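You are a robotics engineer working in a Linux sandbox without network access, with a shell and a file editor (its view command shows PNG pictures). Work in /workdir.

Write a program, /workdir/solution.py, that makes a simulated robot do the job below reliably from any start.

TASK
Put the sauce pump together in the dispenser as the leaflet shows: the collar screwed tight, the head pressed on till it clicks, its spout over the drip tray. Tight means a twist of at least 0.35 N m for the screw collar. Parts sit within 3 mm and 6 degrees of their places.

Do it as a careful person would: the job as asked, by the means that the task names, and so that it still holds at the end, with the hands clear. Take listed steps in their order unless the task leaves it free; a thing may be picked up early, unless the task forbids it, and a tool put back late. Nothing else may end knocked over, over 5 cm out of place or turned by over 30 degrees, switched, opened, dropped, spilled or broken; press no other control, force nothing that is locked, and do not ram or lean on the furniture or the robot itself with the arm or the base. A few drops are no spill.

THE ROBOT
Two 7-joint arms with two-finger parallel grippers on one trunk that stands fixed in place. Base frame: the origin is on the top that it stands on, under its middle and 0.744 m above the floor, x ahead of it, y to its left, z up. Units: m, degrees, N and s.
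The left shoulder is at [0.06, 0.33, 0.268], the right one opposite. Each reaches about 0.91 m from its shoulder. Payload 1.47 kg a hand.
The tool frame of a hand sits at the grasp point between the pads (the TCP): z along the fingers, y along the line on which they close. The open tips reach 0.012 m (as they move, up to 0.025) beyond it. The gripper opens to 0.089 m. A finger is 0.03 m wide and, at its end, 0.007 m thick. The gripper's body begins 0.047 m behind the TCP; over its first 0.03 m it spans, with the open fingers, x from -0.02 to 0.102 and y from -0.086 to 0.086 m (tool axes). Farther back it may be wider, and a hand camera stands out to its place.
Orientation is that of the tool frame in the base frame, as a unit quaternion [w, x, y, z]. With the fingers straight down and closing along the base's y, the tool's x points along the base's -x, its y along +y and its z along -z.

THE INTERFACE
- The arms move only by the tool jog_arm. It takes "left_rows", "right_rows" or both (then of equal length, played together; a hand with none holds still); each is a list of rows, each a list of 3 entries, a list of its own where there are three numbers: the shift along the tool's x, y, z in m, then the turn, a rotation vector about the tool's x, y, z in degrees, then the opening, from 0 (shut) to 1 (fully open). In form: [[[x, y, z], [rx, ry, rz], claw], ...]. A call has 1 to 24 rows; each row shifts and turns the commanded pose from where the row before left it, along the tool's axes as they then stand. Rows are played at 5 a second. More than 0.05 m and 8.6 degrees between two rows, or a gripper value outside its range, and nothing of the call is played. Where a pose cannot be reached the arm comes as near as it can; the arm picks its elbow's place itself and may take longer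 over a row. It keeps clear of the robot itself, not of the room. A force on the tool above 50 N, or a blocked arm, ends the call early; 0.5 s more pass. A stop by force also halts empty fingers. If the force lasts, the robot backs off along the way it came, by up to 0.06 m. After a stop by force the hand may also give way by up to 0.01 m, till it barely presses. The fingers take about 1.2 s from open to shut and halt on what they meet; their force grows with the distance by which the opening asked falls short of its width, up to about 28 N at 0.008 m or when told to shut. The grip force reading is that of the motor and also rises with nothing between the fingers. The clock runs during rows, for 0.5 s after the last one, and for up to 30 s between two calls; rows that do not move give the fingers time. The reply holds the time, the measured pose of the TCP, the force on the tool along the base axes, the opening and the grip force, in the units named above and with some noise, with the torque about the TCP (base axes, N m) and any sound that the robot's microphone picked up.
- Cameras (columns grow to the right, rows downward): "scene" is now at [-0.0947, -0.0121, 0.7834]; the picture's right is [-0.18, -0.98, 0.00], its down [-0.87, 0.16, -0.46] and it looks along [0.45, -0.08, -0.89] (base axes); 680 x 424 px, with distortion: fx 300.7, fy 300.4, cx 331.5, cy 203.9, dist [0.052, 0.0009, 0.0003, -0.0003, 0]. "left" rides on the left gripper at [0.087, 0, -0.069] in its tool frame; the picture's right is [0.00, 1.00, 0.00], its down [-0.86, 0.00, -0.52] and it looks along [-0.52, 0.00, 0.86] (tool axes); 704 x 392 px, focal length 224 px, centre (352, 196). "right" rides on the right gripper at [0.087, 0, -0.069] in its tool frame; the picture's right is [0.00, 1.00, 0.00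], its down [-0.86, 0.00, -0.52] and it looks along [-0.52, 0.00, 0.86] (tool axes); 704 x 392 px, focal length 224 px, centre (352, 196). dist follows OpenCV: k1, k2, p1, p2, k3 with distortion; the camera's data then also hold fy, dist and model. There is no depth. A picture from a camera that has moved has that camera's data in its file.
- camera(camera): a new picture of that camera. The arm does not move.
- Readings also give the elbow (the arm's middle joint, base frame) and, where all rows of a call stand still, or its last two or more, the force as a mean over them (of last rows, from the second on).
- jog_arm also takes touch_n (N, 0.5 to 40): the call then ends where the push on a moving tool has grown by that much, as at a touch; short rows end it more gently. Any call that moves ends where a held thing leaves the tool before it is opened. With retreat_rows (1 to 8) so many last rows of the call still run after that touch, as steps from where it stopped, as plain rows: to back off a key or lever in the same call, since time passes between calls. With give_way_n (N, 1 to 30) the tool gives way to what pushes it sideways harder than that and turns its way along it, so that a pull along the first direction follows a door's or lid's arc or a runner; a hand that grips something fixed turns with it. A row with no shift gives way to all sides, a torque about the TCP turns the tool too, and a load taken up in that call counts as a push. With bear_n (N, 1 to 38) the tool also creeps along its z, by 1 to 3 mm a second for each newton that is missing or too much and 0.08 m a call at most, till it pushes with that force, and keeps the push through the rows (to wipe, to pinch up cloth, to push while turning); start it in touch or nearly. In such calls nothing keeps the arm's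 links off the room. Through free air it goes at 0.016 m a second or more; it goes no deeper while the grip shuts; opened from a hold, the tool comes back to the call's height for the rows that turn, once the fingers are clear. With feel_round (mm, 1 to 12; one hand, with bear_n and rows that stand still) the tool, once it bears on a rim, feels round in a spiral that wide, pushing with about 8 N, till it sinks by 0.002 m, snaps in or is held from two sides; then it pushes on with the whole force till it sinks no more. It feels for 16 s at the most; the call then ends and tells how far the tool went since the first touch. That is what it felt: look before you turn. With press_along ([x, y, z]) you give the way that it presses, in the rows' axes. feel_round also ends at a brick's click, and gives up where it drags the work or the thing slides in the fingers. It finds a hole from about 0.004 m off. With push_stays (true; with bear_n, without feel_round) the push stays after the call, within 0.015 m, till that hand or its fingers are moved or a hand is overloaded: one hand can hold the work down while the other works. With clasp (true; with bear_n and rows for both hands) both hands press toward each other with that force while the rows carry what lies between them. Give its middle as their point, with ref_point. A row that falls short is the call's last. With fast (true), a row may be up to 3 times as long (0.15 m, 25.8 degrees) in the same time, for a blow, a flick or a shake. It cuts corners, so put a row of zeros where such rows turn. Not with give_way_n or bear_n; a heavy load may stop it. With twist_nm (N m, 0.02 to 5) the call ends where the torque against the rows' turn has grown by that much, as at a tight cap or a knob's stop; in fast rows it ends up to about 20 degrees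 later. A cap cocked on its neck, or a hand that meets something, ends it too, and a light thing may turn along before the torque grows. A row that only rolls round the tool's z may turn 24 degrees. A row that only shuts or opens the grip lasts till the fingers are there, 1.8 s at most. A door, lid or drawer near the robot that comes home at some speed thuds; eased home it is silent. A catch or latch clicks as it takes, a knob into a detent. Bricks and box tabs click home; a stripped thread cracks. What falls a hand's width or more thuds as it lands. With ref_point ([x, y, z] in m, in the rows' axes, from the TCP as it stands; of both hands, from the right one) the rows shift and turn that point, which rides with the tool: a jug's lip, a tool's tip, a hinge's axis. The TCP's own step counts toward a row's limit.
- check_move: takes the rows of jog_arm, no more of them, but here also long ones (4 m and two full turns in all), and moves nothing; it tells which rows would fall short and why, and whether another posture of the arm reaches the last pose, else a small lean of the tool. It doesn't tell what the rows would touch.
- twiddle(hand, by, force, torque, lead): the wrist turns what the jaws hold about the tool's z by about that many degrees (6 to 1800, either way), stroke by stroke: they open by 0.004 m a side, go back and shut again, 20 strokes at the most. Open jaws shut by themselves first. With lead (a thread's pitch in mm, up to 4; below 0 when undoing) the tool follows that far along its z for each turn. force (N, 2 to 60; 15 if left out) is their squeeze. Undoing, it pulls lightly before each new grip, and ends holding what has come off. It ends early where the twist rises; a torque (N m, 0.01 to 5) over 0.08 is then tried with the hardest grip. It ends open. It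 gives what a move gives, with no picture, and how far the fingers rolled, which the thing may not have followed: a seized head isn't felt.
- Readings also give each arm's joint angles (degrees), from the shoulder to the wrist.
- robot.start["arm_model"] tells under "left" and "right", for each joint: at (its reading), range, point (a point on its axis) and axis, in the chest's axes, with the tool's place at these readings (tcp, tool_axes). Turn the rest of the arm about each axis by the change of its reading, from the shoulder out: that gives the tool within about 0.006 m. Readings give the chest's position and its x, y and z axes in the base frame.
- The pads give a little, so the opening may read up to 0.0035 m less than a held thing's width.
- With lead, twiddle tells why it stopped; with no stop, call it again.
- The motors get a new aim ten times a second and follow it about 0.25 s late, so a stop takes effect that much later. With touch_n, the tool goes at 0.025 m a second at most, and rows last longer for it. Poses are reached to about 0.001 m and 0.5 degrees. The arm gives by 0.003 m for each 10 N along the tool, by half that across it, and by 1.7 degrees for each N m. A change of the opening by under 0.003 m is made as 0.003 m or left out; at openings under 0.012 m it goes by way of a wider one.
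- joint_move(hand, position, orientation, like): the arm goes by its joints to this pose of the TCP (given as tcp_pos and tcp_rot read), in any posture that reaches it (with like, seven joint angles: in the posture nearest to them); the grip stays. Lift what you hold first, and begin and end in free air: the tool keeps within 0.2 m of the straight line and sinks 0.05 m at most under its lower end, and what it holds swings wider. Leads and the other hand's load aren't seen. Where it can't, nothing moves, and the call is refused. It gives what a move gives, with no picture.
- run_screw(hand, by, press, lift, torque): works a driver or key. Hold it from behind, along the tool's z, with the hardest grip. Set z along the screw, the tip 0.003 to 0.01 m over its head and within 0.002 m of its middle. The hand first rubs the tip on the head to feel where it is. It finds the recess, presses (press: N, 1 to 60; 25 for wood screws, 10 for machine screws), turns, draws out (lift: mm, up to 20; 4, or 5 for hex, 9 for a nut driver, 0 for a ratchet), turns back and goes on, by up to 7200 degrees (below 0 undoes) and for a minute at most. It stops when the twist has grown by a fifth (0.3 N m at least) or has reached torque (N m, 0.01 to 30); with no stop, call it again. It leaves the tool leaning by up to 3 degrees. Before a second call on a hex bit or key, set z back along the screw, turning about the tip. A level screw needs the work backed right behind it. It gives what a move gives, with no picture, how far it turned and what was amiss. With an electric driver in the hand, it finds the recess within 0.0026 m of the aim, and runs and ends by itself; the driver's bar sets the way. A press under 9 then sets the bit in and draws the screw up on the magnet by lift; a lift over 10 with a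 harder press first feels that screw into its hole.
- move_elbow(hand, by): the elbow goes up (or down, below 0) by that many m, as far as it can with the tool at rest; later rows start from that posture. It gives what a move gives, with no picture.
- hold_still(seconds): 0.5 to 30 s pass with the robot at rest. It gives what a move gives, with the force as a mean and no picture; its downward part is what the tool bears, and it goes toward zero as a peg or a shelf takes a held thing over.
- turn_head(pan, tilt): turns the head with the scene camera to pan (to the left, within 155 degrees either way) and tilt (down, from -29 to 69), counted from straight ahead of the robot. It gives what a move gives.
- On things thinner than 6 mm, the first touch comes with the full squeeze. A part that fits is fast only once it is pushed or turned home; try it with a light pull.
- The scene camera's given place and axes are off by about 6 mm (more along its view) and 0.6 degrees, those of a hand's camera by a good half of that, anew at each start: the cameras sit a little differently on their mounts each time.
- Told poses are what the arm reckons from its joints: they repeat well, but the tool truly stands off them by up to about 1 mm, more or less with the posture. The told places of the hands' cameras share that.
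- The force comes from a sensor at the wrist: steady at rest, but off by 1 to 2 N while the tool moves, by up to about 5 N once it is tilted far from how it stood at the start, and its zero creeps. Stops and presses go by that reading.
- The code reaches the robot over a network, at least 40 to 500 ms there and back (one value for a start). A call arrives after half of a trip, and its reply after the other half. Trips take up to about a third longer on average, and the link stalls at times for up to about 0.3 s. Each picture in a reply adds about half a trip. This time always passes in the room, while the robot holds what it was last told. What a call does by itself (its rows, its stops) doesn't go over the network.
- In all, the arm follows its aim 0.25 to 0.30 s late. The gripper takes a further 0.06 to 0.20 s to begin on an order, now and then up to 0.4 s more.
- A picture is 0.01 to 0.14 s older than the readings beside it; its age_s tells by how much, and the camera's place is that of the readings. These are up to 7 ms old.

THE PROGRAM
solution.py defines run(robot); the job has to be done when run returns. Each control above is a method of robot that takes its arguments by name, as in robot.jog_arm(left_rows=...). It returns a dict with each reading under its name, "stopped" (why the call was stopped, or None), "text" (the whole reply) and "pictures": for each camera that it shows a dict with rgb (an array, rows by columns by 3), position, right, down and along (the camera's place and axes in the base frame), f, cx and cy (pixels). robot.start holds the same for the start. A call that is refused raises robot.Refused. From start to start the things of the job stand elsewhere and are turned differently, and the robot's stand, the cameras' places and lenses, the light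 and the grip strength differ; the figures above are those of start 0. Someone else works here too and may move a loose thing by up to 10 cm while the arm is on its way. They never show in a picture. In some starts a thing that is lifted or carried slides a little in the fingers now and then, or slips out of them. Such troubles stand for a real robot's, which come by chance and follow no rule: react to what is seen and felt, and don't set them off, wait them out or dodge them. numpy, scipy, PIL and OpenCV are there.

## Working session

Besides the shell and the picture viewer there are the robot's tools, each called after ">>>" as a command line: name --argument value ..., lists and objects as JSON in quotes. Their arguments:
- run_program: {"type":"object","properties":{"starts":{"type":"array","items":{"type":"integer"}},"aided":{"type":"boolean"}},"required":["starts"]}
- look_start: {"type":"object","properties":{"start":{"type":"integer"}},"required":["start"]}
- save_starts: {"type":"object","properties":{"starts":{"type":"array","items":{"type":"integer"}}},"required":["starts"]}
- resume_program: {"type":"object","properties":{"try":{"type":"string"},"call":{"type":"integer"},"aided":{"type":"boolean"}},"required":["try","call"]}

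Start 0 reads:
time: 0.0
left_tcp_pos: [0.3851, -0.0714, 0.3169]
left_tcp_rot: [0.0, -0.001, 1.0, 0.0]
left_force: [0.0, 0.0, 0.0]
left_ft_torque: [0.0, 0.0, 0.0]
left_gripper_width: 0.0887
left_grasp_force: 0.1
left_joint angles: [48.0, 7.4, 3.2, 93.4, -0.4, 79.2, -128.7]
left_elbow: [0.1179, 0.2609, 0.552]
right_tcp_pos: [0.0741, -0.7301, 0.3121]
right_tcp_rot: [0.001, 0.001, 1.0, 0.0]
right_force: [0.0, 0.0, 0.0]
right_ft_torque: [0.0, 0.0, 0.0]
right_gripper_width: 0.0887
right_grasp_force: 0.0
right_joint angles: [-83.2, -15.4, -4.2, 119.0, -1.0, 76.4, 93.0]
right_elbow: [0.0531, -0.3041, 0.564]
chest position: [-0.0001, 0.0001, 0.268]
chest axes: [[1.0, 0.0, 0.0], [0.0, 1.0, 0.0], [0.0, 0.0, 1.0]]
head pan, tilt: [-10.5, 62.5]
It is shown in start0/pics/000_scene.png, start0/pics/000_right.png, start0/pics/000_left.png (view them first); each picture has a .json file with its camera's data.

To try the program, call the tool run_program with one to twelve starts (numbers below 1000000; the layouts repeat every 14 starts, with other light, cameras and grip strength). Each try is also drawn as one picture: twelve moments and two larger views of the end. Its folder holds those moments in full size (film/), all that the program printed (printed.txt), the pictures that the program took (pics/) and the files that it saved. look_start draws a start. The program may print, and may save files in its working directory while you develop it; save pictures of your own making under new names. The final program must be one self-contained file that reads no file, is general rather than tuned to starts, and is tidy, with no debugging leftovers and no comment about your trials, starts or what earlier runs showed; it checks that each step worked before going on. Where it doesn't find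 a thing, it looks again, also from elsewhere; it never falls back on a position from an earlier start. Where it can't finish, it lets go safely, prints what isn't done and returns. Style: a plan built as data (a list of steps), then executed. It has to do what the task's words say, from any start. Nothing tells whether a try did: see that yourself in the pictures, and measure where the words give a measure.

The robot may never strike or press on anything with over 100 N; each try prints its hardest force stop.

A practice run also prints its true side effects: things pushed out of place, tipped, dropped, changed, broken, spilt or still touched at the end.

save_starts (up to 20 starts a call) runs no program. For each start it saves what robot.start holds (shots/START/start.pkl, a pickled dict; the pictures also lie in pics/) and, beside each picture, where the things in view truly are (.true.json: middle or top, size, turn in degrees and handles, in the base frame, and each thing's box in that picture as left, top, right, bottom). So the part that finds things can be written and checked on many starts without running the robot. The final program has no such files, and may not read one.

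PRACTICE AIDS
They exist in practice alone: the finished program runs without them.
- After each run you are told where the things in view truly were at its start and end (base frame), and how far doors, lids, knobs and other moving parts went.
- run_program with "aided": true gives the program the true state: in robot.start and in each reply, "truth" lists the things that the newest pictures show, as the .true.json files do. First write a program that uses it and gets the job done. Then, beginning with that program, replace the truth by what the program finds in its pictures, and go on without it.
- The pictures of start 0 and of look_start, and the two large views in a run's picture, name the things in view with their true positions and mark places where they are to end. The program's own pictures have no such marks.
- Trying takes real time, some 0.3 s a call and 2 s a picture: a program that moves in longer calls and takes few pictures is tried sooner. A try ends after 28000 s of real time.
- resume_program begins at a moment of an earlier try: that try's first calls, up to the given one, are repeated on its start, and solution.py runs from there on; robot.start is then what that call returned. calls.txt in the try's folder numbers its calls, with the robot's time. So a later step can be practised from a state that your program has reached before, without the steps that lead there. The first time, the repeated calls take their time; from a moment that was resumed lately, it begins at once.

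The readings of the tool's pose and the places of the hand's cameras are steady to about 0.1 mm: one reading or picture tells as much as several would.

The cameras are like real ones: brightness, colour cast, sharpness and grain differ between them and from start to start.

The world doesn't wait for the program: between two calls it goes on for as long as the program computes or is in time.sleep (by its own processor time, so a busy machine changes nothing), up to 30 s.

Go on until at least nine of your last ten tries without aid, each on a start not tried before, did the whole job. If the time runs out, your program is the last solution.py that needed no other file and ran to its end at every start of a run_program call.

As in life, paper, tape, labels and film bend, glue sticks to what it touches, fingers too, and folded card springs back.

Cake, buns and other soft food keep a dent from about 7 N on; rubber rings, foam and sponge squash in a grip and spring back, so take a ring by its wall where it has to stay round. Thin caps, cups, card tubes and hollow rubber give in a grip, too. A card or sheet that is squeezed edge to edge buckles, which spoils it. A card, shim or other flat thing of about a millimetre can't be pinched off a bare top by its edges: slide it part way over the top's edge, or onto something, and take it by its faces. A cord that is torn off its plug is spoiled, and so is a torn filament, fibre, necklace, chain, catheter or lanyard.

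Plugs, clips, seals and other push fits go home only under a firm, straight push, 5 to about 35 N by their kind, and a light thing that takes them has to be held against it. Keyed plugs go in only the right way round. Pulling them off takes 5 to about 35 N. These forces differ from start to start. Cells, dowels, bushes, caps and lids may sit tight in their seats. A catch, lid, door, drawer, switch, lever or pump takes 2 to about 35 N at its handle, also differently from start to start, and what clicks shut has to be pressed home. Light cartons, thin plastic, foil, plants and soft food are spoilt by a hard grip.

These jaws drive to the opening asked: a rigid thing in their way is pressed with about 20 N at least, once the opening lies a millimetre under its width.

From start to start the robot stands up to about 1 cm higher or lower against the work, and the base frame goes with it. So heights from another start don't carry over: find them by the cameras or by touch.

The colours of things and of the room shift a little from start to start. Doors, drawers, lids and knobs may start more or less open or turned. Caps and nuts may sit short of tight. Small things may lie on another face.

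```bash
cd /workdir; ls -laR . | head -50; cat start0/pics/*.json; nproc; free -g; python3 -V; pip list 2>/dev/null
```

```text
.:
total 16
drwxr-xr-x  4 agent agent 4096 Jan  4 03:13 .
drwxr-xr-x 22 root  root  4096 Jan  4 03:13 ..
drwxr-xr-x  2 agent agent 4096 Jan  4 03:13 pics
drwxr-xr-x  3 agent agent 4096 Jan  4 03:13 start0

./pics:
total 8
drwxr-xr-x 2 agent agent 4096 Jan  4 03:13 .
drwxr-xr-x 4 agent agent 4096 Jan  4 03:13 ..

./start0:
total 12
drwxr-xr-x 3 agent agent 4096 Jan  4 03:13 .
drwxr-xr-x 4 agent agent 4096 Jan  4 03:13 ..
drwxr-xr-x 2 agent agent 4096 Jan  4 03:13 pics

./start0/pics:
total 1180
drwxr-xr-x 2 agent agent   4096 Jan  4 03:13 .
drwxr-xr-x 3 agent agent   4096 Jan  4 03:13 ..
-rw-r--r-- 1 agent agent    198 Jan  1  1970 000_left.json
-rw-r--r-- 1 agent agent 379274 Jan  1  1970 000_left.png
-rw-r--r-- 1 agent agent    195 Jan  1  1970 000_right.json
-rw-r--r-- 1 agent agent 431780 Jan  1  1970 000_right.png
-rw-r--r-- 1 agent agent    278 Jan  1  1970 000_scene.json
-rw-r--r-- 1 agent agent 370107 Jan  1  1970 000_scene.png
{"position": [0.2983, -0.0703, 0.3859], "right": [-0.0012, 1.0, -0.0014], "down": [0.8567, 0.0018, 0.5157], "along": [0.5157, -0.0006, -0.8567], "f": 223.7, "cx": 352.0, "cy": 196.0, "age_s": 0.091}{"position": [-0.012, -0.7306, 0.38], "right": [0.002, 1.0, -0.0011], "down": [0.8551, -0.0011, 0.5186], "along": [0.5186, -0.0019, -0.8551], "f": 223.7, "cx": 352.0, "cy": 196.0, "age_s": 0.101}{"position": [-0.0947, -0.0121, 0.7834], "right": [-0.1816, -0.9834, 0.0], "down": [-0.8726, 0.1611, -0.4611], "along": [0.4534, -0.0837, -0.8874], "f": 300.7, "cx": 331.5, "cy": 203.9, "fy": 300.4, "dist": [0.052, 0.0009, 0.0003, -0.0003, 0], "model": "radial", "age_s": 0.111}2
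               total        used        free      shared  buff/cache   available
Mem:               3           0           3           0           0           3
Swap:              0           0           0
Python 3.13.15
```

View /workdir/start0/pics/000_scene.png

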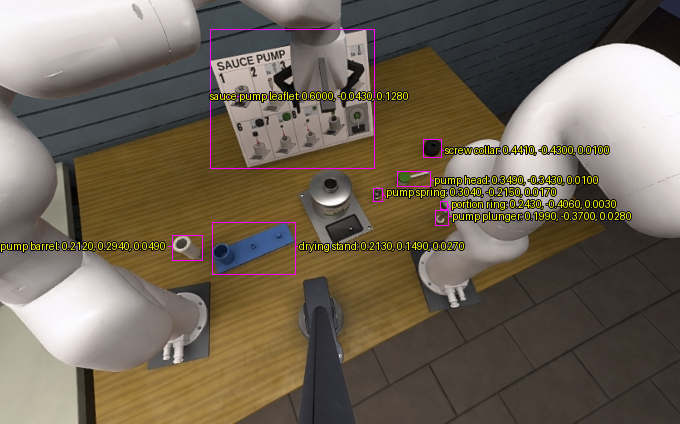

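View /workdir/start0/pics/000_left.png

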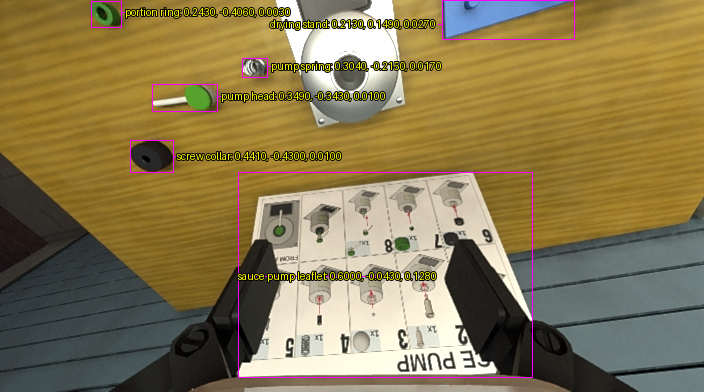

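View /workdir/start0/pics/000_right.png

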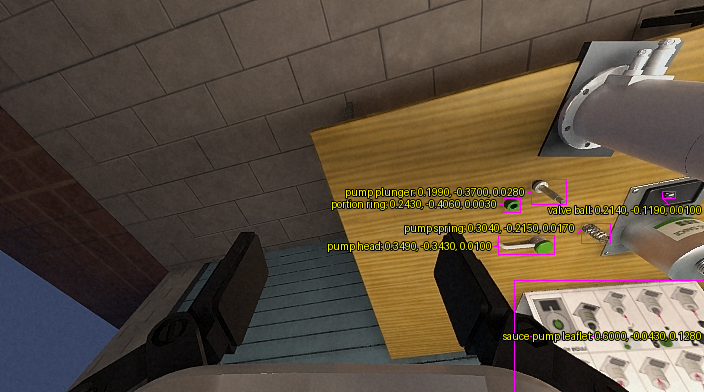

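>>> save_starts --starts '[0,1,2,3,4,5,6,7,8,9,10,11,12,13]'

```text
shots/0: start.pkl, pics/000_scene.true.json, pics/000_right.true.json, pics/000_left.true.json
shots/1: start.pkl, pics/000_scene.true.json, pics/000_right.true.json, pics/000_left.true.json
shots/2: start.pkl, pics/000_scene.true.json, pics/000_right.true.json, pics/000_left.true.json
shots/3: start.pkl, pics/000_scene.true.json, pics/000_right.true.json, pics/000_left.true.json
shots/4: start.pkl, pics/000_scene.true.json, pics/000_right.true.json, pics/000_left.true.json
shots/5: start.pkl, pics/000_scene.true.json, pics/000_right.true.json, pics/000_left.true.json
shots/6: start.pkl, pics/000_scene.true.json, pics/000_right.true.json, pics/000_left.true.json
shots/7: start.pkl, pics/000_scene.true.json, pics/000_right.true.json, pics/000_left.true.json
shots/8: start.pkl, pics/000_scene.true.json, pics/000_right.true.json, pics/000_left.true.json
shots/9: start.pkl, pics/000_scene.true.json, pics/000_right.true.json, pics/000_left.true.json
shots/10: start.pkl, pics/000_scene.true.json, pics/000_right.true.json, pics/000_left.true.json
shots/11: start.pkl, pics/000_scene.true.json, pics/000_right.true.json, pics/000_left.true.json
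shots/12: start.pkl, pics/000_scene.true.json, pics/000_right.true.json, pics/000_left.true.json
shots/13: start.pkl, pics/000_scene.true.json, pics/000_right.true.json, pics/000_left.true.json
```

```bash
cd /workdir; python3 -c "
import numpy, scipy, cv2, PIL; print(numpy.__version__, scipy.__version__, cv2.__version__, PIL.__version__)"; python3 -c "import matplotlib" ; python3 -c "import torch"; python3 -c "import sklearn"; python3 -c "import numba"; which gcc g++ cc; ls shots shots/0 shots/0/*; for f in shots/0/pics/*.true.json; do echo $f; cat $f; echo; done
```

```text
2.3.5 1.16.1 4.12.0 12.3.0
shots/0/start.pkl

shots:
0
1
10
11
12
13
2
3
4
5
6
7
8
9

shots/0:
pics
start.pkl

shots/0/pics:
000_left.json
000_left.png
000_left.true.json
000_right.json
000_right.png
000_right.true.json
000_scene.json
000_scene.png
000_scene.true.json
shots/0/pics/000_left.true.json
{"time_s": 0.0, "things": [{"name": "pump barrel", "centre": [0.212, 0.294, 0.049], "size": [0.039, 0.039, 0.107], "yaw": 155.0, "tilt": 0, "foot_top_z": [-0.004, 0.103]}, {"name": "valve ball", "centre": [0.214, -0.119, 0.01], "size": [0.014, 0.014, 0.014], "yaw": 26.0, "tilt": 127, "foot_top_z": [-0.002, 0.021]}, {"name": "pump spring", "centre": [0.304, -0.215, 0.017], "size": [0.022, 0.021, 0.042], "yaw": -61.0, "tilt": 0, "foot_top_z": [-0.004, 0.038], "box": [242, 58, 267, 77]}, {"name": "pump plunger", "centre": [0.199, -0.37, 0.028], "size": [0.023, 0.023, 0.065], "yaw": -49.0, "tilt": 0, "foot_top_z": [-0.004, 0.061]}, {"name": "portion ring", "centre": [0.243, -0.406, 0.003], "size": [0.025, 0.025, 0.014], "yaw": 4.0, "tilt": 0, "foot_top_z": [-0.004, 0.01], "box": [91, 1, 121, 27]}, {"name": "screw collar", "centre": [0.441, -0.43, 0.01], "size": [0.052, 0.052, 0.028], "yaw": 79.0, "tilt": 0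, "foot_top_z": [-0.004, 0.024], "box": [130, 140, 173, 172]}, {"name": "pump head", "centre": [0.349, -0.343, 0.01], "size": [0.036, 0.105, 0.029], "yaw": 7.0, "tilt": 0, "foot_top_z": [-0.004, 0.025], "box": [152, 84, 217, 111]}, {"name": "sauce pump leaflet", "centre": [0.6, -0.043, 0.128], "size": [0.42, 0.193, 0.265], "yaw": -82.0, "tilt": 0, "foot_top_z": [-0.004, 0.261], "box": [238, 172, 532, 377]}, {"name": "drying stand", "centre": [0.213, 0.149, 0.027], "size": [0.21, 0.064, 0.062], "yaw": -75.0, "tilt": 0, "foot_top_z": [-0.004, 0.058], "box": [442, 0, 574, 39]}]}
shots/0/pics/000_right.true.json
{"time_s": 0.0, "things": [{"name": "pump barrel", "centre": [0.212, 0.294, 0.049], "size": [0.039, 0.039, 0.107], "yaw": 155.0, "tilt": 0, "foot_top_z": [-0.004, 0.103]}, {"name": "valve ball", "centre": [0.214, -0.119, 0.01], "size": [0.014, 0.014, 0.014], "yaw": 26.0, "tilt": 127, "foot_top_z": [-0.002, 0.021], "box": [662, 191, 675, 198]}, {"name": "pump spring", "centre": [0.304, -0.215, 0.017], "size": [0.022, 0.021, 0.042], "yaw": -61.0, "tilt": 0, "foot_top_z": [-0.004, 0.038], "box": [581, 223, 610, 243]}, {"name": "pump plunger", "centre": [0.199, -0.37, 0.028], "size": [0.023, 0.023, 0.065], "yaw": -49.0, "tilt": 0, "foot_top_z": [-0.004, 0.061], "box": [531, 179, 566, 204]}, {"name": "portion ring", "centre": [0.243, -0.406, 0.003], "size": [0.025, 0.025, 0.014], "yaw": 4.0, "tilt": 0, "foot_top_z": [-0.004, 0.01], "box": [503, 198, 520, 212]}, {"name": "screw collar", "centre": [0.441, -0.43, 0.01], "size": [0.052, 0.052, 0.028], "yaw": 79.0, "tilt": 0, "foot_top_z": [-0.004, 0.024]}, {"name": "pump head", "centre": [0.349, -0.343, 0.01], "size": [0.036, 0.105, 0.029], "yaw": 7.0, "tilt": 0, "foot_top_z": [-0.004, 0.025], "box": [498, 235, 554, 254]}, {"name":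 "sauce pump leaflet", "centre": [0.6, -0.043, 0.128], "size": [0.42, 0.193, 0.265], "yaw": -82.0, "tilt": 0, "foot_top_z": [-0.004, 0.261], "box": [514, 280, 704, 392]}, {"name": "drying stand", "centre": [0.213, 0.149, 0.027], "size": [0.21, 0.064, 0.062], "yaw": -75.0, "tilt": 0, "foot_top_z": [-0.004, 0.058]}]}
shots/0/pics/000_scene.true.json
{"time_s": 0.0, "things": [{"name": "pump barrel", "centre": [0.212, 0.294, 0.049], "size": [0.039, 0.039, 0.107], "yaw": 155.0, "tilt": 0, "foot_top_z": [-0.004, 0.103], "box": [172, 235, 202, 260]}, {"name": "valve ball", "centre": [0.214, -0.119, 0.01], "size": [0.014, 0.014, 0.014], "yaw": 26.0, "tilt": 127, "foot_top_z": [-0.002, 0.021]}, {"name": "pump spring", "centre": [0.304, -0.215, 0.017], "size": [0.022, 0.021, 0.042], "yaw": -61.0, "tilt": 0, "foot_top_z": [-0.004, 0.038], "box": [373, 188, 382, 201]}, {"name": "pump plunger", "centre": [0.199, -0.37, 0.028], "size": [0.023, 0.023, 0.065], "yaw": -49.0, "tilt": 0, "foot_top_z": [-0.004, 0.061], "box": [435, 210, 448, 225]}, {"name": "portion ring", "centre": [0.243, -0.406, 0.003], "size": [0.025, 0.025, 0.014], "yaw": 4.0, "tilt": 0, "foot_top_z": [-0.004, 0.01], "box": [440, 201, 447, 209]}, {"name": "screw collar", "centre": [0.441, -0.43, 0.01], "size": [0.052, 0.052, 0.028], "yaw": 79.0, "tilt": 0, "foot_top_z": [-0.004, 0.024], "box": [423, 139, 441, 157]}, {"name": "pump head", "centre": [0.349, -0.343, 0.01], "size": [0.036, 0.105, 0.029], "yaw": 7.0, "tilt": 0, "foot_top_z": [-0.004, 0.025], "box": [397, 171, 430, 186]}, {"name": "sauce pump leaflet", "centre": [0.6, -0.043, 0.128], "size": [0.42, 0.193, 0.265], "yaw": -82.0, "tilt": 0, "foot_top_z": [-0.004, 0.261], "box": [210, 29, 374, 168]}, {"name": "drying stand", "centre": [0.213, 0.149, 0.027], "size":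 [0.21, 0.064, 0.062], "yaw": -75.0, "tilt": 0, "foot_top_z": [-0.004, 0.058], "box": [212, 222, 295, 274]}]}Traceback (most recent call last):
  File "<string>", line 1, in <module>
    import matplotlib
ModuleNotFoundError: No module named 'matplotlib'
Traceback (most recent call last):
  File "<string>", line 1, in <module>
    import torch
ModuleNotFoundError: No module named 'torch'
Traceback (most recent call last):
  File "<string>", line 1, in <module>
    import sklearn
ModuleNotFoundError: No module named 'sklearn'
Traceback (most recent call last):
  File "<string>", line 1, in <module>
    import numba
ModuleNotFoundError: No module named 'numba'
which: no gcc in (/usr/local/sbin:/usr/local/bin:/usr/sbin:/usr/bin:/sbin:/bin)
which: no g++ in (/usr/local/sbin:/usr/local/bin:/usr/sbin:/usr/bin:/sbin:/bin)
which: no cc in (/usr/local/sbin:/usr/local/bin:/usr/sbin:/usr/bin:/sbin:/bin)
```

```bash
cd /workdir; mkdir -p dev v; cat > dev/mont.py <<'E'
import sys, cv2, numpy as np
def mont(files, out, cols=2, s=1.0):
    ims=[cv2.imread(f) if isinstance(f,str) else f for f in files]
    ims=[cv2.resize(i,None,fx=s,fy=s,interpolation=cv2.INTER_AREA if s<1 else cv2.INTER_CUBIC) for i in ims]
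    h=max(i.shape[0] for i in ims); w=max(i.shape[1] for i in ims)
    rows=(len(ims)+cols-1)//cols
    M=np.zeros((rows*h,cols*w,3),np.uint8)
    for k,i in enumerate(ims):
        M[k//cols*h:k//cols*h+i.shape[0],k%cols*w:k%cols*w+i.shape[1]]=i
    cv2.imwrite(out,M)
if __name__=='__main__':
    mont(sys.argv[4:],sys.argv[1],int(sys.argv[2]),float(sys.argv[3]))
E
python3 dev/mont.py v/a.png 2 1 shots/{0,1,2,3,4,5}/pics/000_scene.png
python3 dev/mont.py v/b.png 2 1 shots/{6,7,8,9,10,11,12,13}/pics/000_scene.png
python3 - <<'E'
import pickle,json
for s in range(14):
    d=pickle.load(open(f'shots/{s}/start.pkl','rb'))
    print('---',s,d['left_tcp_pos'],d['right_tcp_pos'],d['head pan, tilt'] if 'head pan, tilt' in d else '')
    for t in json.load(open(f'shots/{s}/pics/000_scene.true.json'))['things']:
        print('  ',t['name'],t['centre'],t['size'],t['yaw'],t['tilt'],t['foot_top_z'])
print({k:v for k,v in d.items() if k!='pictures'})
E
```

```text
--- 0 [0.3851, -0.0714, 0.3169] [0.0741, -0.7301, 0.3121] [-10.5, 62.5]
   pump barrel [0.212, 0.294, 0.049] [0.039, 0.039, 0.107] 155.0 0 [-0.004, 0.103]
   valve ball [0.214, -0.119, 0.01] [0.014, 0.014, 0.014] 26.0 127 [-0.002, 0.021]
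   pump spring [0.304, -0.215, 0.017] [0.022, 0.021, 0.042] -61.0 0 [-0.004, 0.038]
   pump plunger [0.199, -0.37, 0.028] [0.023, 0.023, 0.065] -49.0 0 [-0.004, 0.061]
   portion ring [0.243, -0.406, 0.003] [0.025, 0.025, 0.014] 4.0 0 [-0.004, 0.01]
   screw collar [0.441, -0.43, 0.01] [0.052, 0.052, 0.028] 79.0 0 [-0.004, 0.024]
   pump head [0.349, -0.343, 0.01] [0.036, 0.105, 0.029] 7.0 0 [-0.004, 0.025]
   sauce pump leaflet [0.6, -0.043, 0.128] [0.42, 0.193, 0.265] -82.0 0 [-0.004, 0.261]
   drying stand [0.213, 0.149, 0.027] [0.21, 0.064, 0.062] -75.0 0 [-0.004, 0.058]
--- 1 [0.3892, -0.0441, 0.2846] [0.3335, -0.4818, 0.3885] [-14.0, 62.6]
   pump barrel [0.322, -0.002, 0.045] [0.039, 0.039, 0.107] 49.0 0 [-0.008, 0.099]
   valve ball [0.063, 0.141, -0.001] [0.014, 0.014, 0.014] 152.0 0 [-0.008, 0.006]
   pump spring [0.155, -0.143, 0.013] [0.022, 0.021, 0.042] -136.0 0 [-0.008, 0.034]
   pump plunger [0.439, -0.334, 0.024] [0.023, 0.023, 0.065] -117.0 0 [-0.008, 0.057]
   portion ring [0.517, -0.478, -0.001] [0.025, 0.025, 0.014] -9.0 0 [-0.008, 0.006]
   screw collar [0.332, -0.342, 0.006] [0.052, 0.052, 0.028] -148.0 0 [-0.008, 0.02]
   pump head [0.566, -0.292, 0.006] [0.036, 0.105, 0.029] -7.0 0 [-0.008, 0.021]
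   sauce pump leaflet [0.637, -0.067, 0.124] [0.42, 0.193, 0.265] -55.0 0 [-0.008, 0.257]
   drying stand [0.174, 0.015, 0.023] [0.21, 0.064, 0.062] -58.0 0 [-0.008, 0.054]
--- 2 [0.3907, -0.0258, 0.3932] [0.3504, -0.537, 0.37] [-21.3, 60.3]
   pump barrel [0.098, -0.216, 0.05] [0.039, 0.039, 0.107] 106.0 0 [-0.004, 0.103]
   valve ball [0.347, -0.143, 0.006] [0.014, 0.014, 0.014] 6.0 0 [-0.001, 0.013]
   pump spring [0.482, -0.212, 0.017] [0.022, 0.021, 0.042] -70.0 0 [-0.004, 0.038]
   pump plunger [0.176, -0.286, 0.029] [0.023, 0.023, 0.065] -111.0 0 [-0.004, 0.061]
   portion ring [0.42, -0.384, 0.003] [0.025, 0.025, 0.014] -172.0 0 [-0.004, 0.01]
   screw collar [0.492, -0.337, 0.01] [0.052, 0.052, 0.028] 30.0 0 [-0.004, 0.025]
   pump head [0.555, -0.466, 0.011] [0.036, 0.105, 0.029] -60.0 0 [-0.004, 0.025]
   sauce pump leaflet [0.535, 0.056, 0.129] [0.42, 0.193, 0.265] -53.0 0 [-0.004, 0.262]
--- 3 [0.3839, -0.0776, 0.3337] [0.3836, -0.5113, 0.3363] [-27.4, 56.5]
   pump barrel [0.252, -0.211, 0.044] [0.039, 0.039, 0.107] -60.0 0 [-0.01, 0.097]
   pump spring [0.551, -0.18, 0.011] [0.022, 0.021, 0.042] 118.0 0 [-0.01, 0.032]
   pump plunger [0.47, -0.092, 0.023] [0.023, 0.023, 0.065] -166.0 0 [-0.01, 0.055]
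   portion ring [0.419, -0.477, -0.003] [0.025, 0.025, 0.014] -17.0 0 [-0.01, 0.004]
   screw collar [0.327, -0.387, 0.004] [0.052, 0.052, 0.028] 115.0 0 [-0.01, 0.018]
   pump head [0.652, -0.255, 0.005] [0.036, 0.105, 0.029] 124.0 0 [-0.01, 0.019]
   sauce pump leaflet [0.545, 0.081, 0.123] [0.42, 0.193, 0.265] -41.0 0 [-0.01, 0.255]
   drying stand [0.19, -0.088, 0.021] [0.21, 0.064, 0.062] -37.0 0 [-0.01, 0.052]
--- 4 [0.4633, 0.0045, 0.3044] [0.434, -0.33, 0.3037] [-11.9, 53.8]
   pump barrel [0.281, -0.149, 0.046] [0.039, 0.039, 0.107] 128.0 0 [-0.008, 0.099]
   valve ball [0.396, 0.025, -0.001] [0.014, 0.014, 0.014] 69.0 0 [-0.008, 0.006]
   pump spring [0.419, -0.243, 0.013] [0.022, 0.021, 0.042] -110.0 0 [-0.008, 0.034]
   pump plunger [0.668, -0.075, 0.025] [0.023, 0.023, 0.065] -165.0 0 [-0.008, 0.057]
   portion ring [0.692, -0.199, -0.001] [0.025, 0.025, 0.014] -39.0 0 [-0.008, 0.006]
   screw collar [0.553, -0.333, 0.006] [0.052, 0.052, 0.028] -47.0 0 [-0.008, 0.021]
   pump head [0.684, -0.321, 0.007] [0.036, 0.105, 0.029] 21.0 0 [-0.008, 0.021]
   sauce pump leaflet [0.437, 0.159, 0.125] [0.42, 0.193, 0.265] -5.0 0 [-0.008, 0.258]
   drying stand [0.248, -0.063, 0.023] [0.21, 0.064, 0.062] -11.0 0 [-0.008, 0.054]
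--- 5 [0.3724, 0.275, 0.3667] [0.3841, -0.0773, 0.2928] [21.8, 58.0]
   pump barrel [0.77, 0.054, 0.049] [0.039, 0.039, 0.107] -138.0 0 [-0.004, 0.103]
   valve ball [0.789, 0.316, 0.003] [0.014, 0.014, 0.014] -92.0 0 [-0.004, 0.01]
   pump spring [0.657, 0.1, 0.017] [0.022, 0.021, 0.042] 137.0 0 [-0.004, 0.038]
   pump plunger [0.317, 0.311, 0.028] [0.023, 0.023, 0.065] 123.0 0 [-0.004, 0.061]
   portion ring [0.371, 0.109, 0.003] [0.025, 0.025, 0.014] 8.0 0 [-0.004, 0.01]
   screw collar [0.429, 0.353, 0.01] [0.052, 0.052, 0.028] -113.0 0 [-0.004, 0.024]
   pump head [0.229, 0.135, 0.01] [0.036, 0.105, 0.029] -35.0 0 [-0.004, 0.025]
   sauce pump leaflet [0.505, -0.102, 0.128] [0.42, 0.193, 0.265] -171.0 0 [-0.004, 0.261]
--- 6 [0.4156, 0.5079, 0.3889] [0.4627, 0.0099, 0.3459] [-1.8, 66.4]
   pump barrel [0.584, 0.22, 0.046] [0.039, 0.039, 0.107] 135.0 0 [-0.007, 0.1]
   valve ball [0.647, 0.403, 0.0] [0.014, 0.014, 0.014] 126.0 0 [-0.007, 0.007]
   pump spring [0.205, 0.223, 0.003] [0.022, 0.021, 0.042] 53.0 90 [-0.01, 0.017]
   pump plunger [0.12, 0.097, 0.025] [0.023, 0.023, 0.065] -47.0 0 [-0.007, 0.058]
   portion ring [0.359, 0.318, 0.0] [0.025, 0.025, 0.014] -147.0 0 [-0.007, 0.007]
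   screw collar [0.06, -0.16, 0.007] [0.052, 0.052, 0.028] 30.0 0 [-0.007, 0.021]
   pump head [0.026, 0.133, 0.007] [0.036, 0.105, 0.029] -106.0 0 [-0.007, 0.022]
   sauce pump leaflet [0.573, -0.039, 0.125] [0.42, 0.193, 0.265] -127.0 0 [-0.007, 0.258]
--- 7 [0.3528, 0.2991, 0.3435] [0.463, -0.0115, 0.2857] [25.4, 59.3]
   pump barrel [0.799, 0.279, 0.048] [0.039, 0.039, 0.107] -146.0 0 [-0.006, 0.101]
   valve ball [0.471, 0.263, 0.001] [0.014, 0.014, 0.014] -62.0 0 [-0.006, 0.008]
   pump spring [0.353, 0.217, 0.005] [0.022, 0.021, 0.042] 163.0 90 [-0.009, 0.018]
   pump plunger [0.384, 0.238, 0.027] [0.023, 0.023, 0.065] 92.0 0 [-0.006, 0.059]
   portion ring [0.312, 0.284, 0.001] [0.025, 0.025, 0.014] 119.0 0 [-0.006, 0.008]
   screw collar [0.185, 0.148, 0.008] [0.052, 0.052, 0.028] -128.0 0 [-0.006, 0.023]
   pump head [0.18, -0.028, 0.009] [0.036, 0.105, 0.029] -109.0 0 [-0.006, 0.023]
   sauce pump leaflet [0.545, -0.144, 0.127] [0.42, 0.193, 0.265] -167.0 0 [-0.006, 0.26]
   drying stand [0.641, 0.166, 0.025] [0.21, 0.064, 0.062] -168.0 0 [-0.006, 0.056]
--- 8 [0.4621, 0.0148, 0.2844] [0.4289, -0.4763, 0.3412] [-16.9, 56.2]
   pump barrel [0.201, -0.155, 0.056] [0.039, 0.039, 0.107] 37.0 0 [0.002, 0.109]
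   valve ball [0.456, -0.175, 0.001] [0.014, 0.014, 0.014] -16.0 0 [-0.006, 0.008]
   pump spring [0.514, -0.263, 0.015] [0.022, 0.021, 0.042] 38.0 0 [-0.006, 0.036]
   pump plunger [0.822, -0.258, 0.027] [0.023, 0.023, 0.065] -100.0 0 [-0.006, 0.059]
   portion ring [0.627, -0.277, 0.001] [0.025, 0.025, 0.014] -7.0 0 [-0.006, 0.008]
   screw collar [0.753, -0.276, 0.008] [0.052, 0.052, 0.028] 163.0 0 [-0.006, 0.023]
   pump head [0.776, -0.119, 0.009] [0.036, 0.105, 0.029] -163.0 0 [-0.006, 0.023]
   sauce pump leaflet [0.707, 0.183, 0.127] [0.42, 0.193, 0.265] -18.0 0 [-0.006, 0.26]
   drying stand [0.299, -0.165, 0.025] [0.21, 0.064, 0.062] 9.0 0 [-0.006, 0.056]
--- 9 [0.3672, 0.4407, 0.3859] [0.463, 0.0043, 0.3311] [8.8, 71.3]
   pump barrel [0.306, 0.258, 0.061] [0.039, 0.039, 0.107] 32.0 0 [0.008, 0.115]
   valve ball [0.366, 0.43, 0.007] [0.014, 0.014, 0.014] -65.0 0 [0.0, 0.014]
   pump spring [0.451, 0.276, 0.021] [0.022, 0.021, 0.042] -69.0 0 [0.0, 0.042]
   pump plunger [-0.099, -0.116, 0.032] [0.023, 0.023, 0.065] -71.0 0 [0.0, 0.065]
   portion ring [0.064, 0.221, 0.007] [0.025, 0.025, 0.014] -55.0 0 [0.0, 0.014]
   screw collar [0.203, 0.35, 0.014] [0.052, 0.052, 0.028] 158.0 0 [0.0, 0.028]
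   pump head [0.125, -0.02, 0.014] [0.036, 0.105, 0.029] 31.0 0 [0.0, 0.029]
   sauce pump leaflet [0.501, 0.031, 0.132] [0.42, 0.193, 0.265] -139.0 0 [0.0, 0.265]
   drying stand [0.39, 0.318, 0.031] [0.21, 0.064, 0.062] -130.0 0 [0.0, 0.062]
--- 10 [0.3911, -0.0107, 0.391] [0.3461, -0.4062, 0.3882] [-32.7, 61.4]
   pump barrel [0.141, -0.22, 0.051] [0.039, 0.039, 0.107] -19.0 0 [-0.003, 0.104]
   valve ball [0.188, -0.034, 0.004] [0.014, 0.014, 0.014] -7.0 0 [-0.003, 0.011]
   pump spring [0.236, 0.133, 0.018] [0.022, 0.021, 0.042] 12.0 0 [-0.003, 0.039]
   pump plunger [0.107, -0.079, 0.03] [0.023, 0.023, 0.065] 105.0 0 [-0.003, 0.062]
   portion ring [0.294, -0.325, 0.004] [0.025, 0.025, 0.014] 12.0 0 [-0.003, 0.011]
   screw collar [0.4, -0.23, 0.011] [0.052, 0.052, 0.028] 149.0 0 [-0.003, 0.025]
   pump head [0.471, -0.393, 0.012] [0.036, 0.105, 0.029] -32.0 0 [-0.003, 0.026]
   sauce pump leaflet [0.508, 0.052, 0.13] [0.42, 0.193, 0.265] -42.0 0 [-0.003, 0.262]
--- 11 [0.4628, -0.0027, 0.3479] [0.4223, -0.4825, 0.3073] [-16.7, 59.9]
   pump barrel [0.287, 0.002, 0.047] [0.039, 0.039, 0.107] -97.0 0 [-0.006, 0.101]
   valve ball [0.299, -0.304, 0.001] [0.014, 0.014, 0.014] -156.0 180 [-0.006, 0.008]
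   pump spring [0.231, 0.102, 0.015] [0.022, 0.021, 0.042] -81.0 0 [-0.006, 0.036]
   pump plunger [0.127, -0.08, 0.026] [0.023, 0.023, 0.065] -142.0 0 [-0.006, 0.059]
   portion ring [0.426, -0.388, 0.001] [0.025, 0.025, 0.014] -168.0 0 [-0.006, 0.008]
   screw collar [0.472, -0.226, 0.008] [0.052, 0.052, 0.028] 68.0 0 [-0.006, 0.022]
   pump head [0.532, -0.495, 0.008] [0.036, 0.105, 0.029] 146.0 0 [-0.006, 0.023]
   sauce pump leaflet [0.594, -0.027, 0.126] [0.42, 0.193, 0.265] -38.0 0 [-0.006, 0.259]
--- 12 [0.4535, -0.092, 0.2906] [0.0682, -0.7304, 0.3678] [-39.0, 65.6]
   pump barrel [0.09, -0.003, 0.048] [0.039, 0.039, 0.107] -29.0 0 [-0.006, 0.101]
   valve ball [0.236, -0.017, 0.001] [0.014, 0.014, 0.014] -74.0 0 [-0.006, 0.008]
   pump spring [-0.002, -0.201, 0.015] [0.022, 0.021, 0.042] 68.0 0 [-0.006, 0.036]
   pump plunger [0.047, -0.559, 0.027] [0.023, 0.023, 0.065] -129.0 0 [-0.006, 0.059]
   portion ring [0.233, -0.474, 0.001] [0.025, 0.025, 0.014] 162.0 0 [-0.006, 0.008]
   screw collar [0.259, -0.56, 0.008] [0.052, 0.052, 0.028] -141.0 0 [-0.006, 0.022]
   pump head [0.186, -0.68, 0.009] [0.036, 0.105, 0.029] 143.0 0 [-0.006, 0.023]
   sauce pump leaflet [0.393, -0.275, 0.127] [0.42, 0.193, 0.265] -92.0 0 [-0.006, 0.259]
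   drying stand [0.172, -0.02, 0.025] [0.21, 0.064, 0.062] -93.0 0 [-0.006, 0.056]
--- 13 [0.4625, -0.0156, 0.316] [0.4143, -0.4888, 0.3144] [-8.5, 64.7]
   pump barrel [0.168, 0.122, 0.044] [0.039, 0.039, 0.107] -39.0 0 [-0.01, 0.097]
   valve ball [0.174, 0.05, -0.003] [0.014, 0.014, 0.014] 60.0 0 [-0.01, 0.004]
   pump spring [0.006, -0.121, 0.011] [0.022, 0.021, 0.042] 86.0 0 [-0.01, 0.032]
   pump plunger [0.403, -0.206, 0.023] [0.023, 0.023, 0.065] 142.0 0 [-0.01, 0.055]
   portion ring [0.079, -0.219, -0.003] [0.025, 0.025, 0.014] -134.0 0 [-0.01, 0.004]
   screw collar [0.241, -0.297, 0.004] [0.052, 0.052, 0.028] 124.0 0 [-0.01, 0.018]
   pump head [0.395, -0.327, 0.005] [0.036, 0.105, 0.029] 16.0 0 [-0.01, 0.019]
   sauce pump leaflet [0.491, 0.01, 0.123] [0.42, 0.193, 0.265] -59.0 0 [-0.01, 0.255]
{'stopped': None, 'text': 'time: 0.0\nleft_tcp_pos: [0.4625, -0.0156, 0.316]\nleft_tcp_rot: [0.0, 0.0, 1.0, 0.0]\nleft_force: [0.0, 0.0, 0.0]\nleft_ft_torque: [0.0, 0.0, 0.0]\nleft_gripper_width: 0.0887\nleft_grasp_force: 0.0\nleft_joint angles: [30.2, 10.4, 11.8, 89.9, -2.2, 79.8, -137.8]\nleft_elbow: [0.144, 0.269, 0.5468]\nright_tcp_pos: [0.4143, -0.4888, 0.3144]\nright_tcp_rot: [0.0, 0.0, 1.0, 0.0]\nright_force: [0.0, 0.0, 0.0]\nright_ft_torque: [0.0, 0.0, 0.0]\nright_gripper_width: 0.0887\nright_grasp_force: 0.0\nright_joint angles: [-59.7, -20.8, 29.8, 120.5, 10.5, 78.0, 146.2]\nright_elbow: [0.051, -0.2638, 0.5579]\nchest position: [-0.0001, 0.0, 0.2683]\nchest axes: [[1.0, 0.0003, 0.0], [-0.0003, 1.0, 0.0], [0.0, 0.0, 1.0]]\nhead pan, tilt: [-8.5, 64.7]', 'time': 0.0, 'left_tcp_pos': [0.4625, -0.0156, 0.316], 'left_tcp_rot': [0.0, 0.0, 1.0, 0.0], 'left_force': [0.0, 0.0, 0.0], 'left_ft_torque': [0.0, 0.0, 0.0], 'left_gripper_width': 0.0887, 'left_grasp_force':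 0.0, 'left_joint angles': [30.2, 10.4, 11.8, 89.9, -2.2, 79.8, -137.8], 'left_elbow': [0.144, 0.269, 0.5468], 'right_tcp_pos': [0.4143, -0.4888, 0.3144], 'right_tcp_rot': [0.0, 0.0, 1.0, 0.0], 'right_force': [0.0, 0.0, 0.0], 'right_ft_torque': [0.0, 0.0, 0.0], 'right_gripper_width': 0.0887, 'right_grasp_force': 0.0, 'right_joint angles': [-59.7, -20.8, 29.8, 120.5, 10.5, 78.0, 146.2], 'right_elbow': [0.051, -0.2638, 0.5579], 'chest position': [-0.0001, 0.0, 0.2683], 'chest axes': [[1.0, 0.0003, 0.0], [-0.0003, 1.0, 0.0], [0.0, 0.0, 1.0]], 'head pan, tilt': [-8.5, 64.7], 'arm_model': {'left': {'at': [30.22, 10.44, 11.76, 89.94, -2.16, 79.84, -137.83], 'range': [[-175.0, 175.0], [-116.0, 118.0], [-175.0, 175.0], [-3.0, 181.0], [-175.0, 175.0], [-95.0, 178.0], [-175.0, 175.0]], 'point': [[0.06, 0.33, 0.0], [0.06, 0.33, 0.0], [0.1059, 0.3033, 0.2882], [0.1442, 0.2686, 0.2789], [0.4061, 0.0353, 0.2947], [0.4061, 0.0353, 0.2947], [0.4625, -0.0157, 0.1977]], 'axis': [[0.0, 0.0, -1.0], [0.5033, 0.8641, 0.0], [-0.1566, 0.0912, -0.9834], [0.6659, 0.7451, -0.0369], [-0.7296, 0.6607, 0.1763], [0.6713, 0.7412, 0.0002], [-0.0002, -0.0001, 1.0]], 'slides': [False, False, False, False, False, False, False], 'tcp': [0.4625, -0.0157, 0.0479], 'tool_axes': [[-1.0, 0.0, -0.0002], [0.0, 1.0, 0.0001], [0.0002, 0.0001, -1.0]]}, 'right': {'at': [-59.7, -20.84, 29.79, 120.52, 10.46, 77.97, 146.23], 'range': [[-175.0, 175.0], [-116.0, 118.0], [-175.0, 175.0], [-3.0, 181.0], [-175.0, 175.0], [-95.0, 178.0], [-175.0, 175.0]], 'point': [[0.06, -0.33, 0.0], [0.06, -0.33, 0.0], [0.0074, -0.24, 0.2739], [0.0514, -0.2636, 0.2901], [0.3509, -0.4469, 0.2931], [0.3509, -0.4469, 0.2931], [0.4141, -0.4891, 0.1961]], 'axis': [[0.0, 0.0, 1.0], [0.8634, 0.5045, 0.0], [-0.1795, 0.3072, 0.9346], [0.5151, 0.8387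, -0.1767], [0.8131, -0.5434, -0.2087], [0.5558, 0.8313, 0.0007], [0.0001, 0.0008, -1.0]], 'slides': [False, False, False, False, False, False, False], 'tcp': [0.4141, -0.4889, 0.0463], 'tool_axes': [[-1.0, -0.0001, -0.0001], [-0.0001, 1.0, 0.0008], [0.0001, 0.0008, -1.0]]}}}
```

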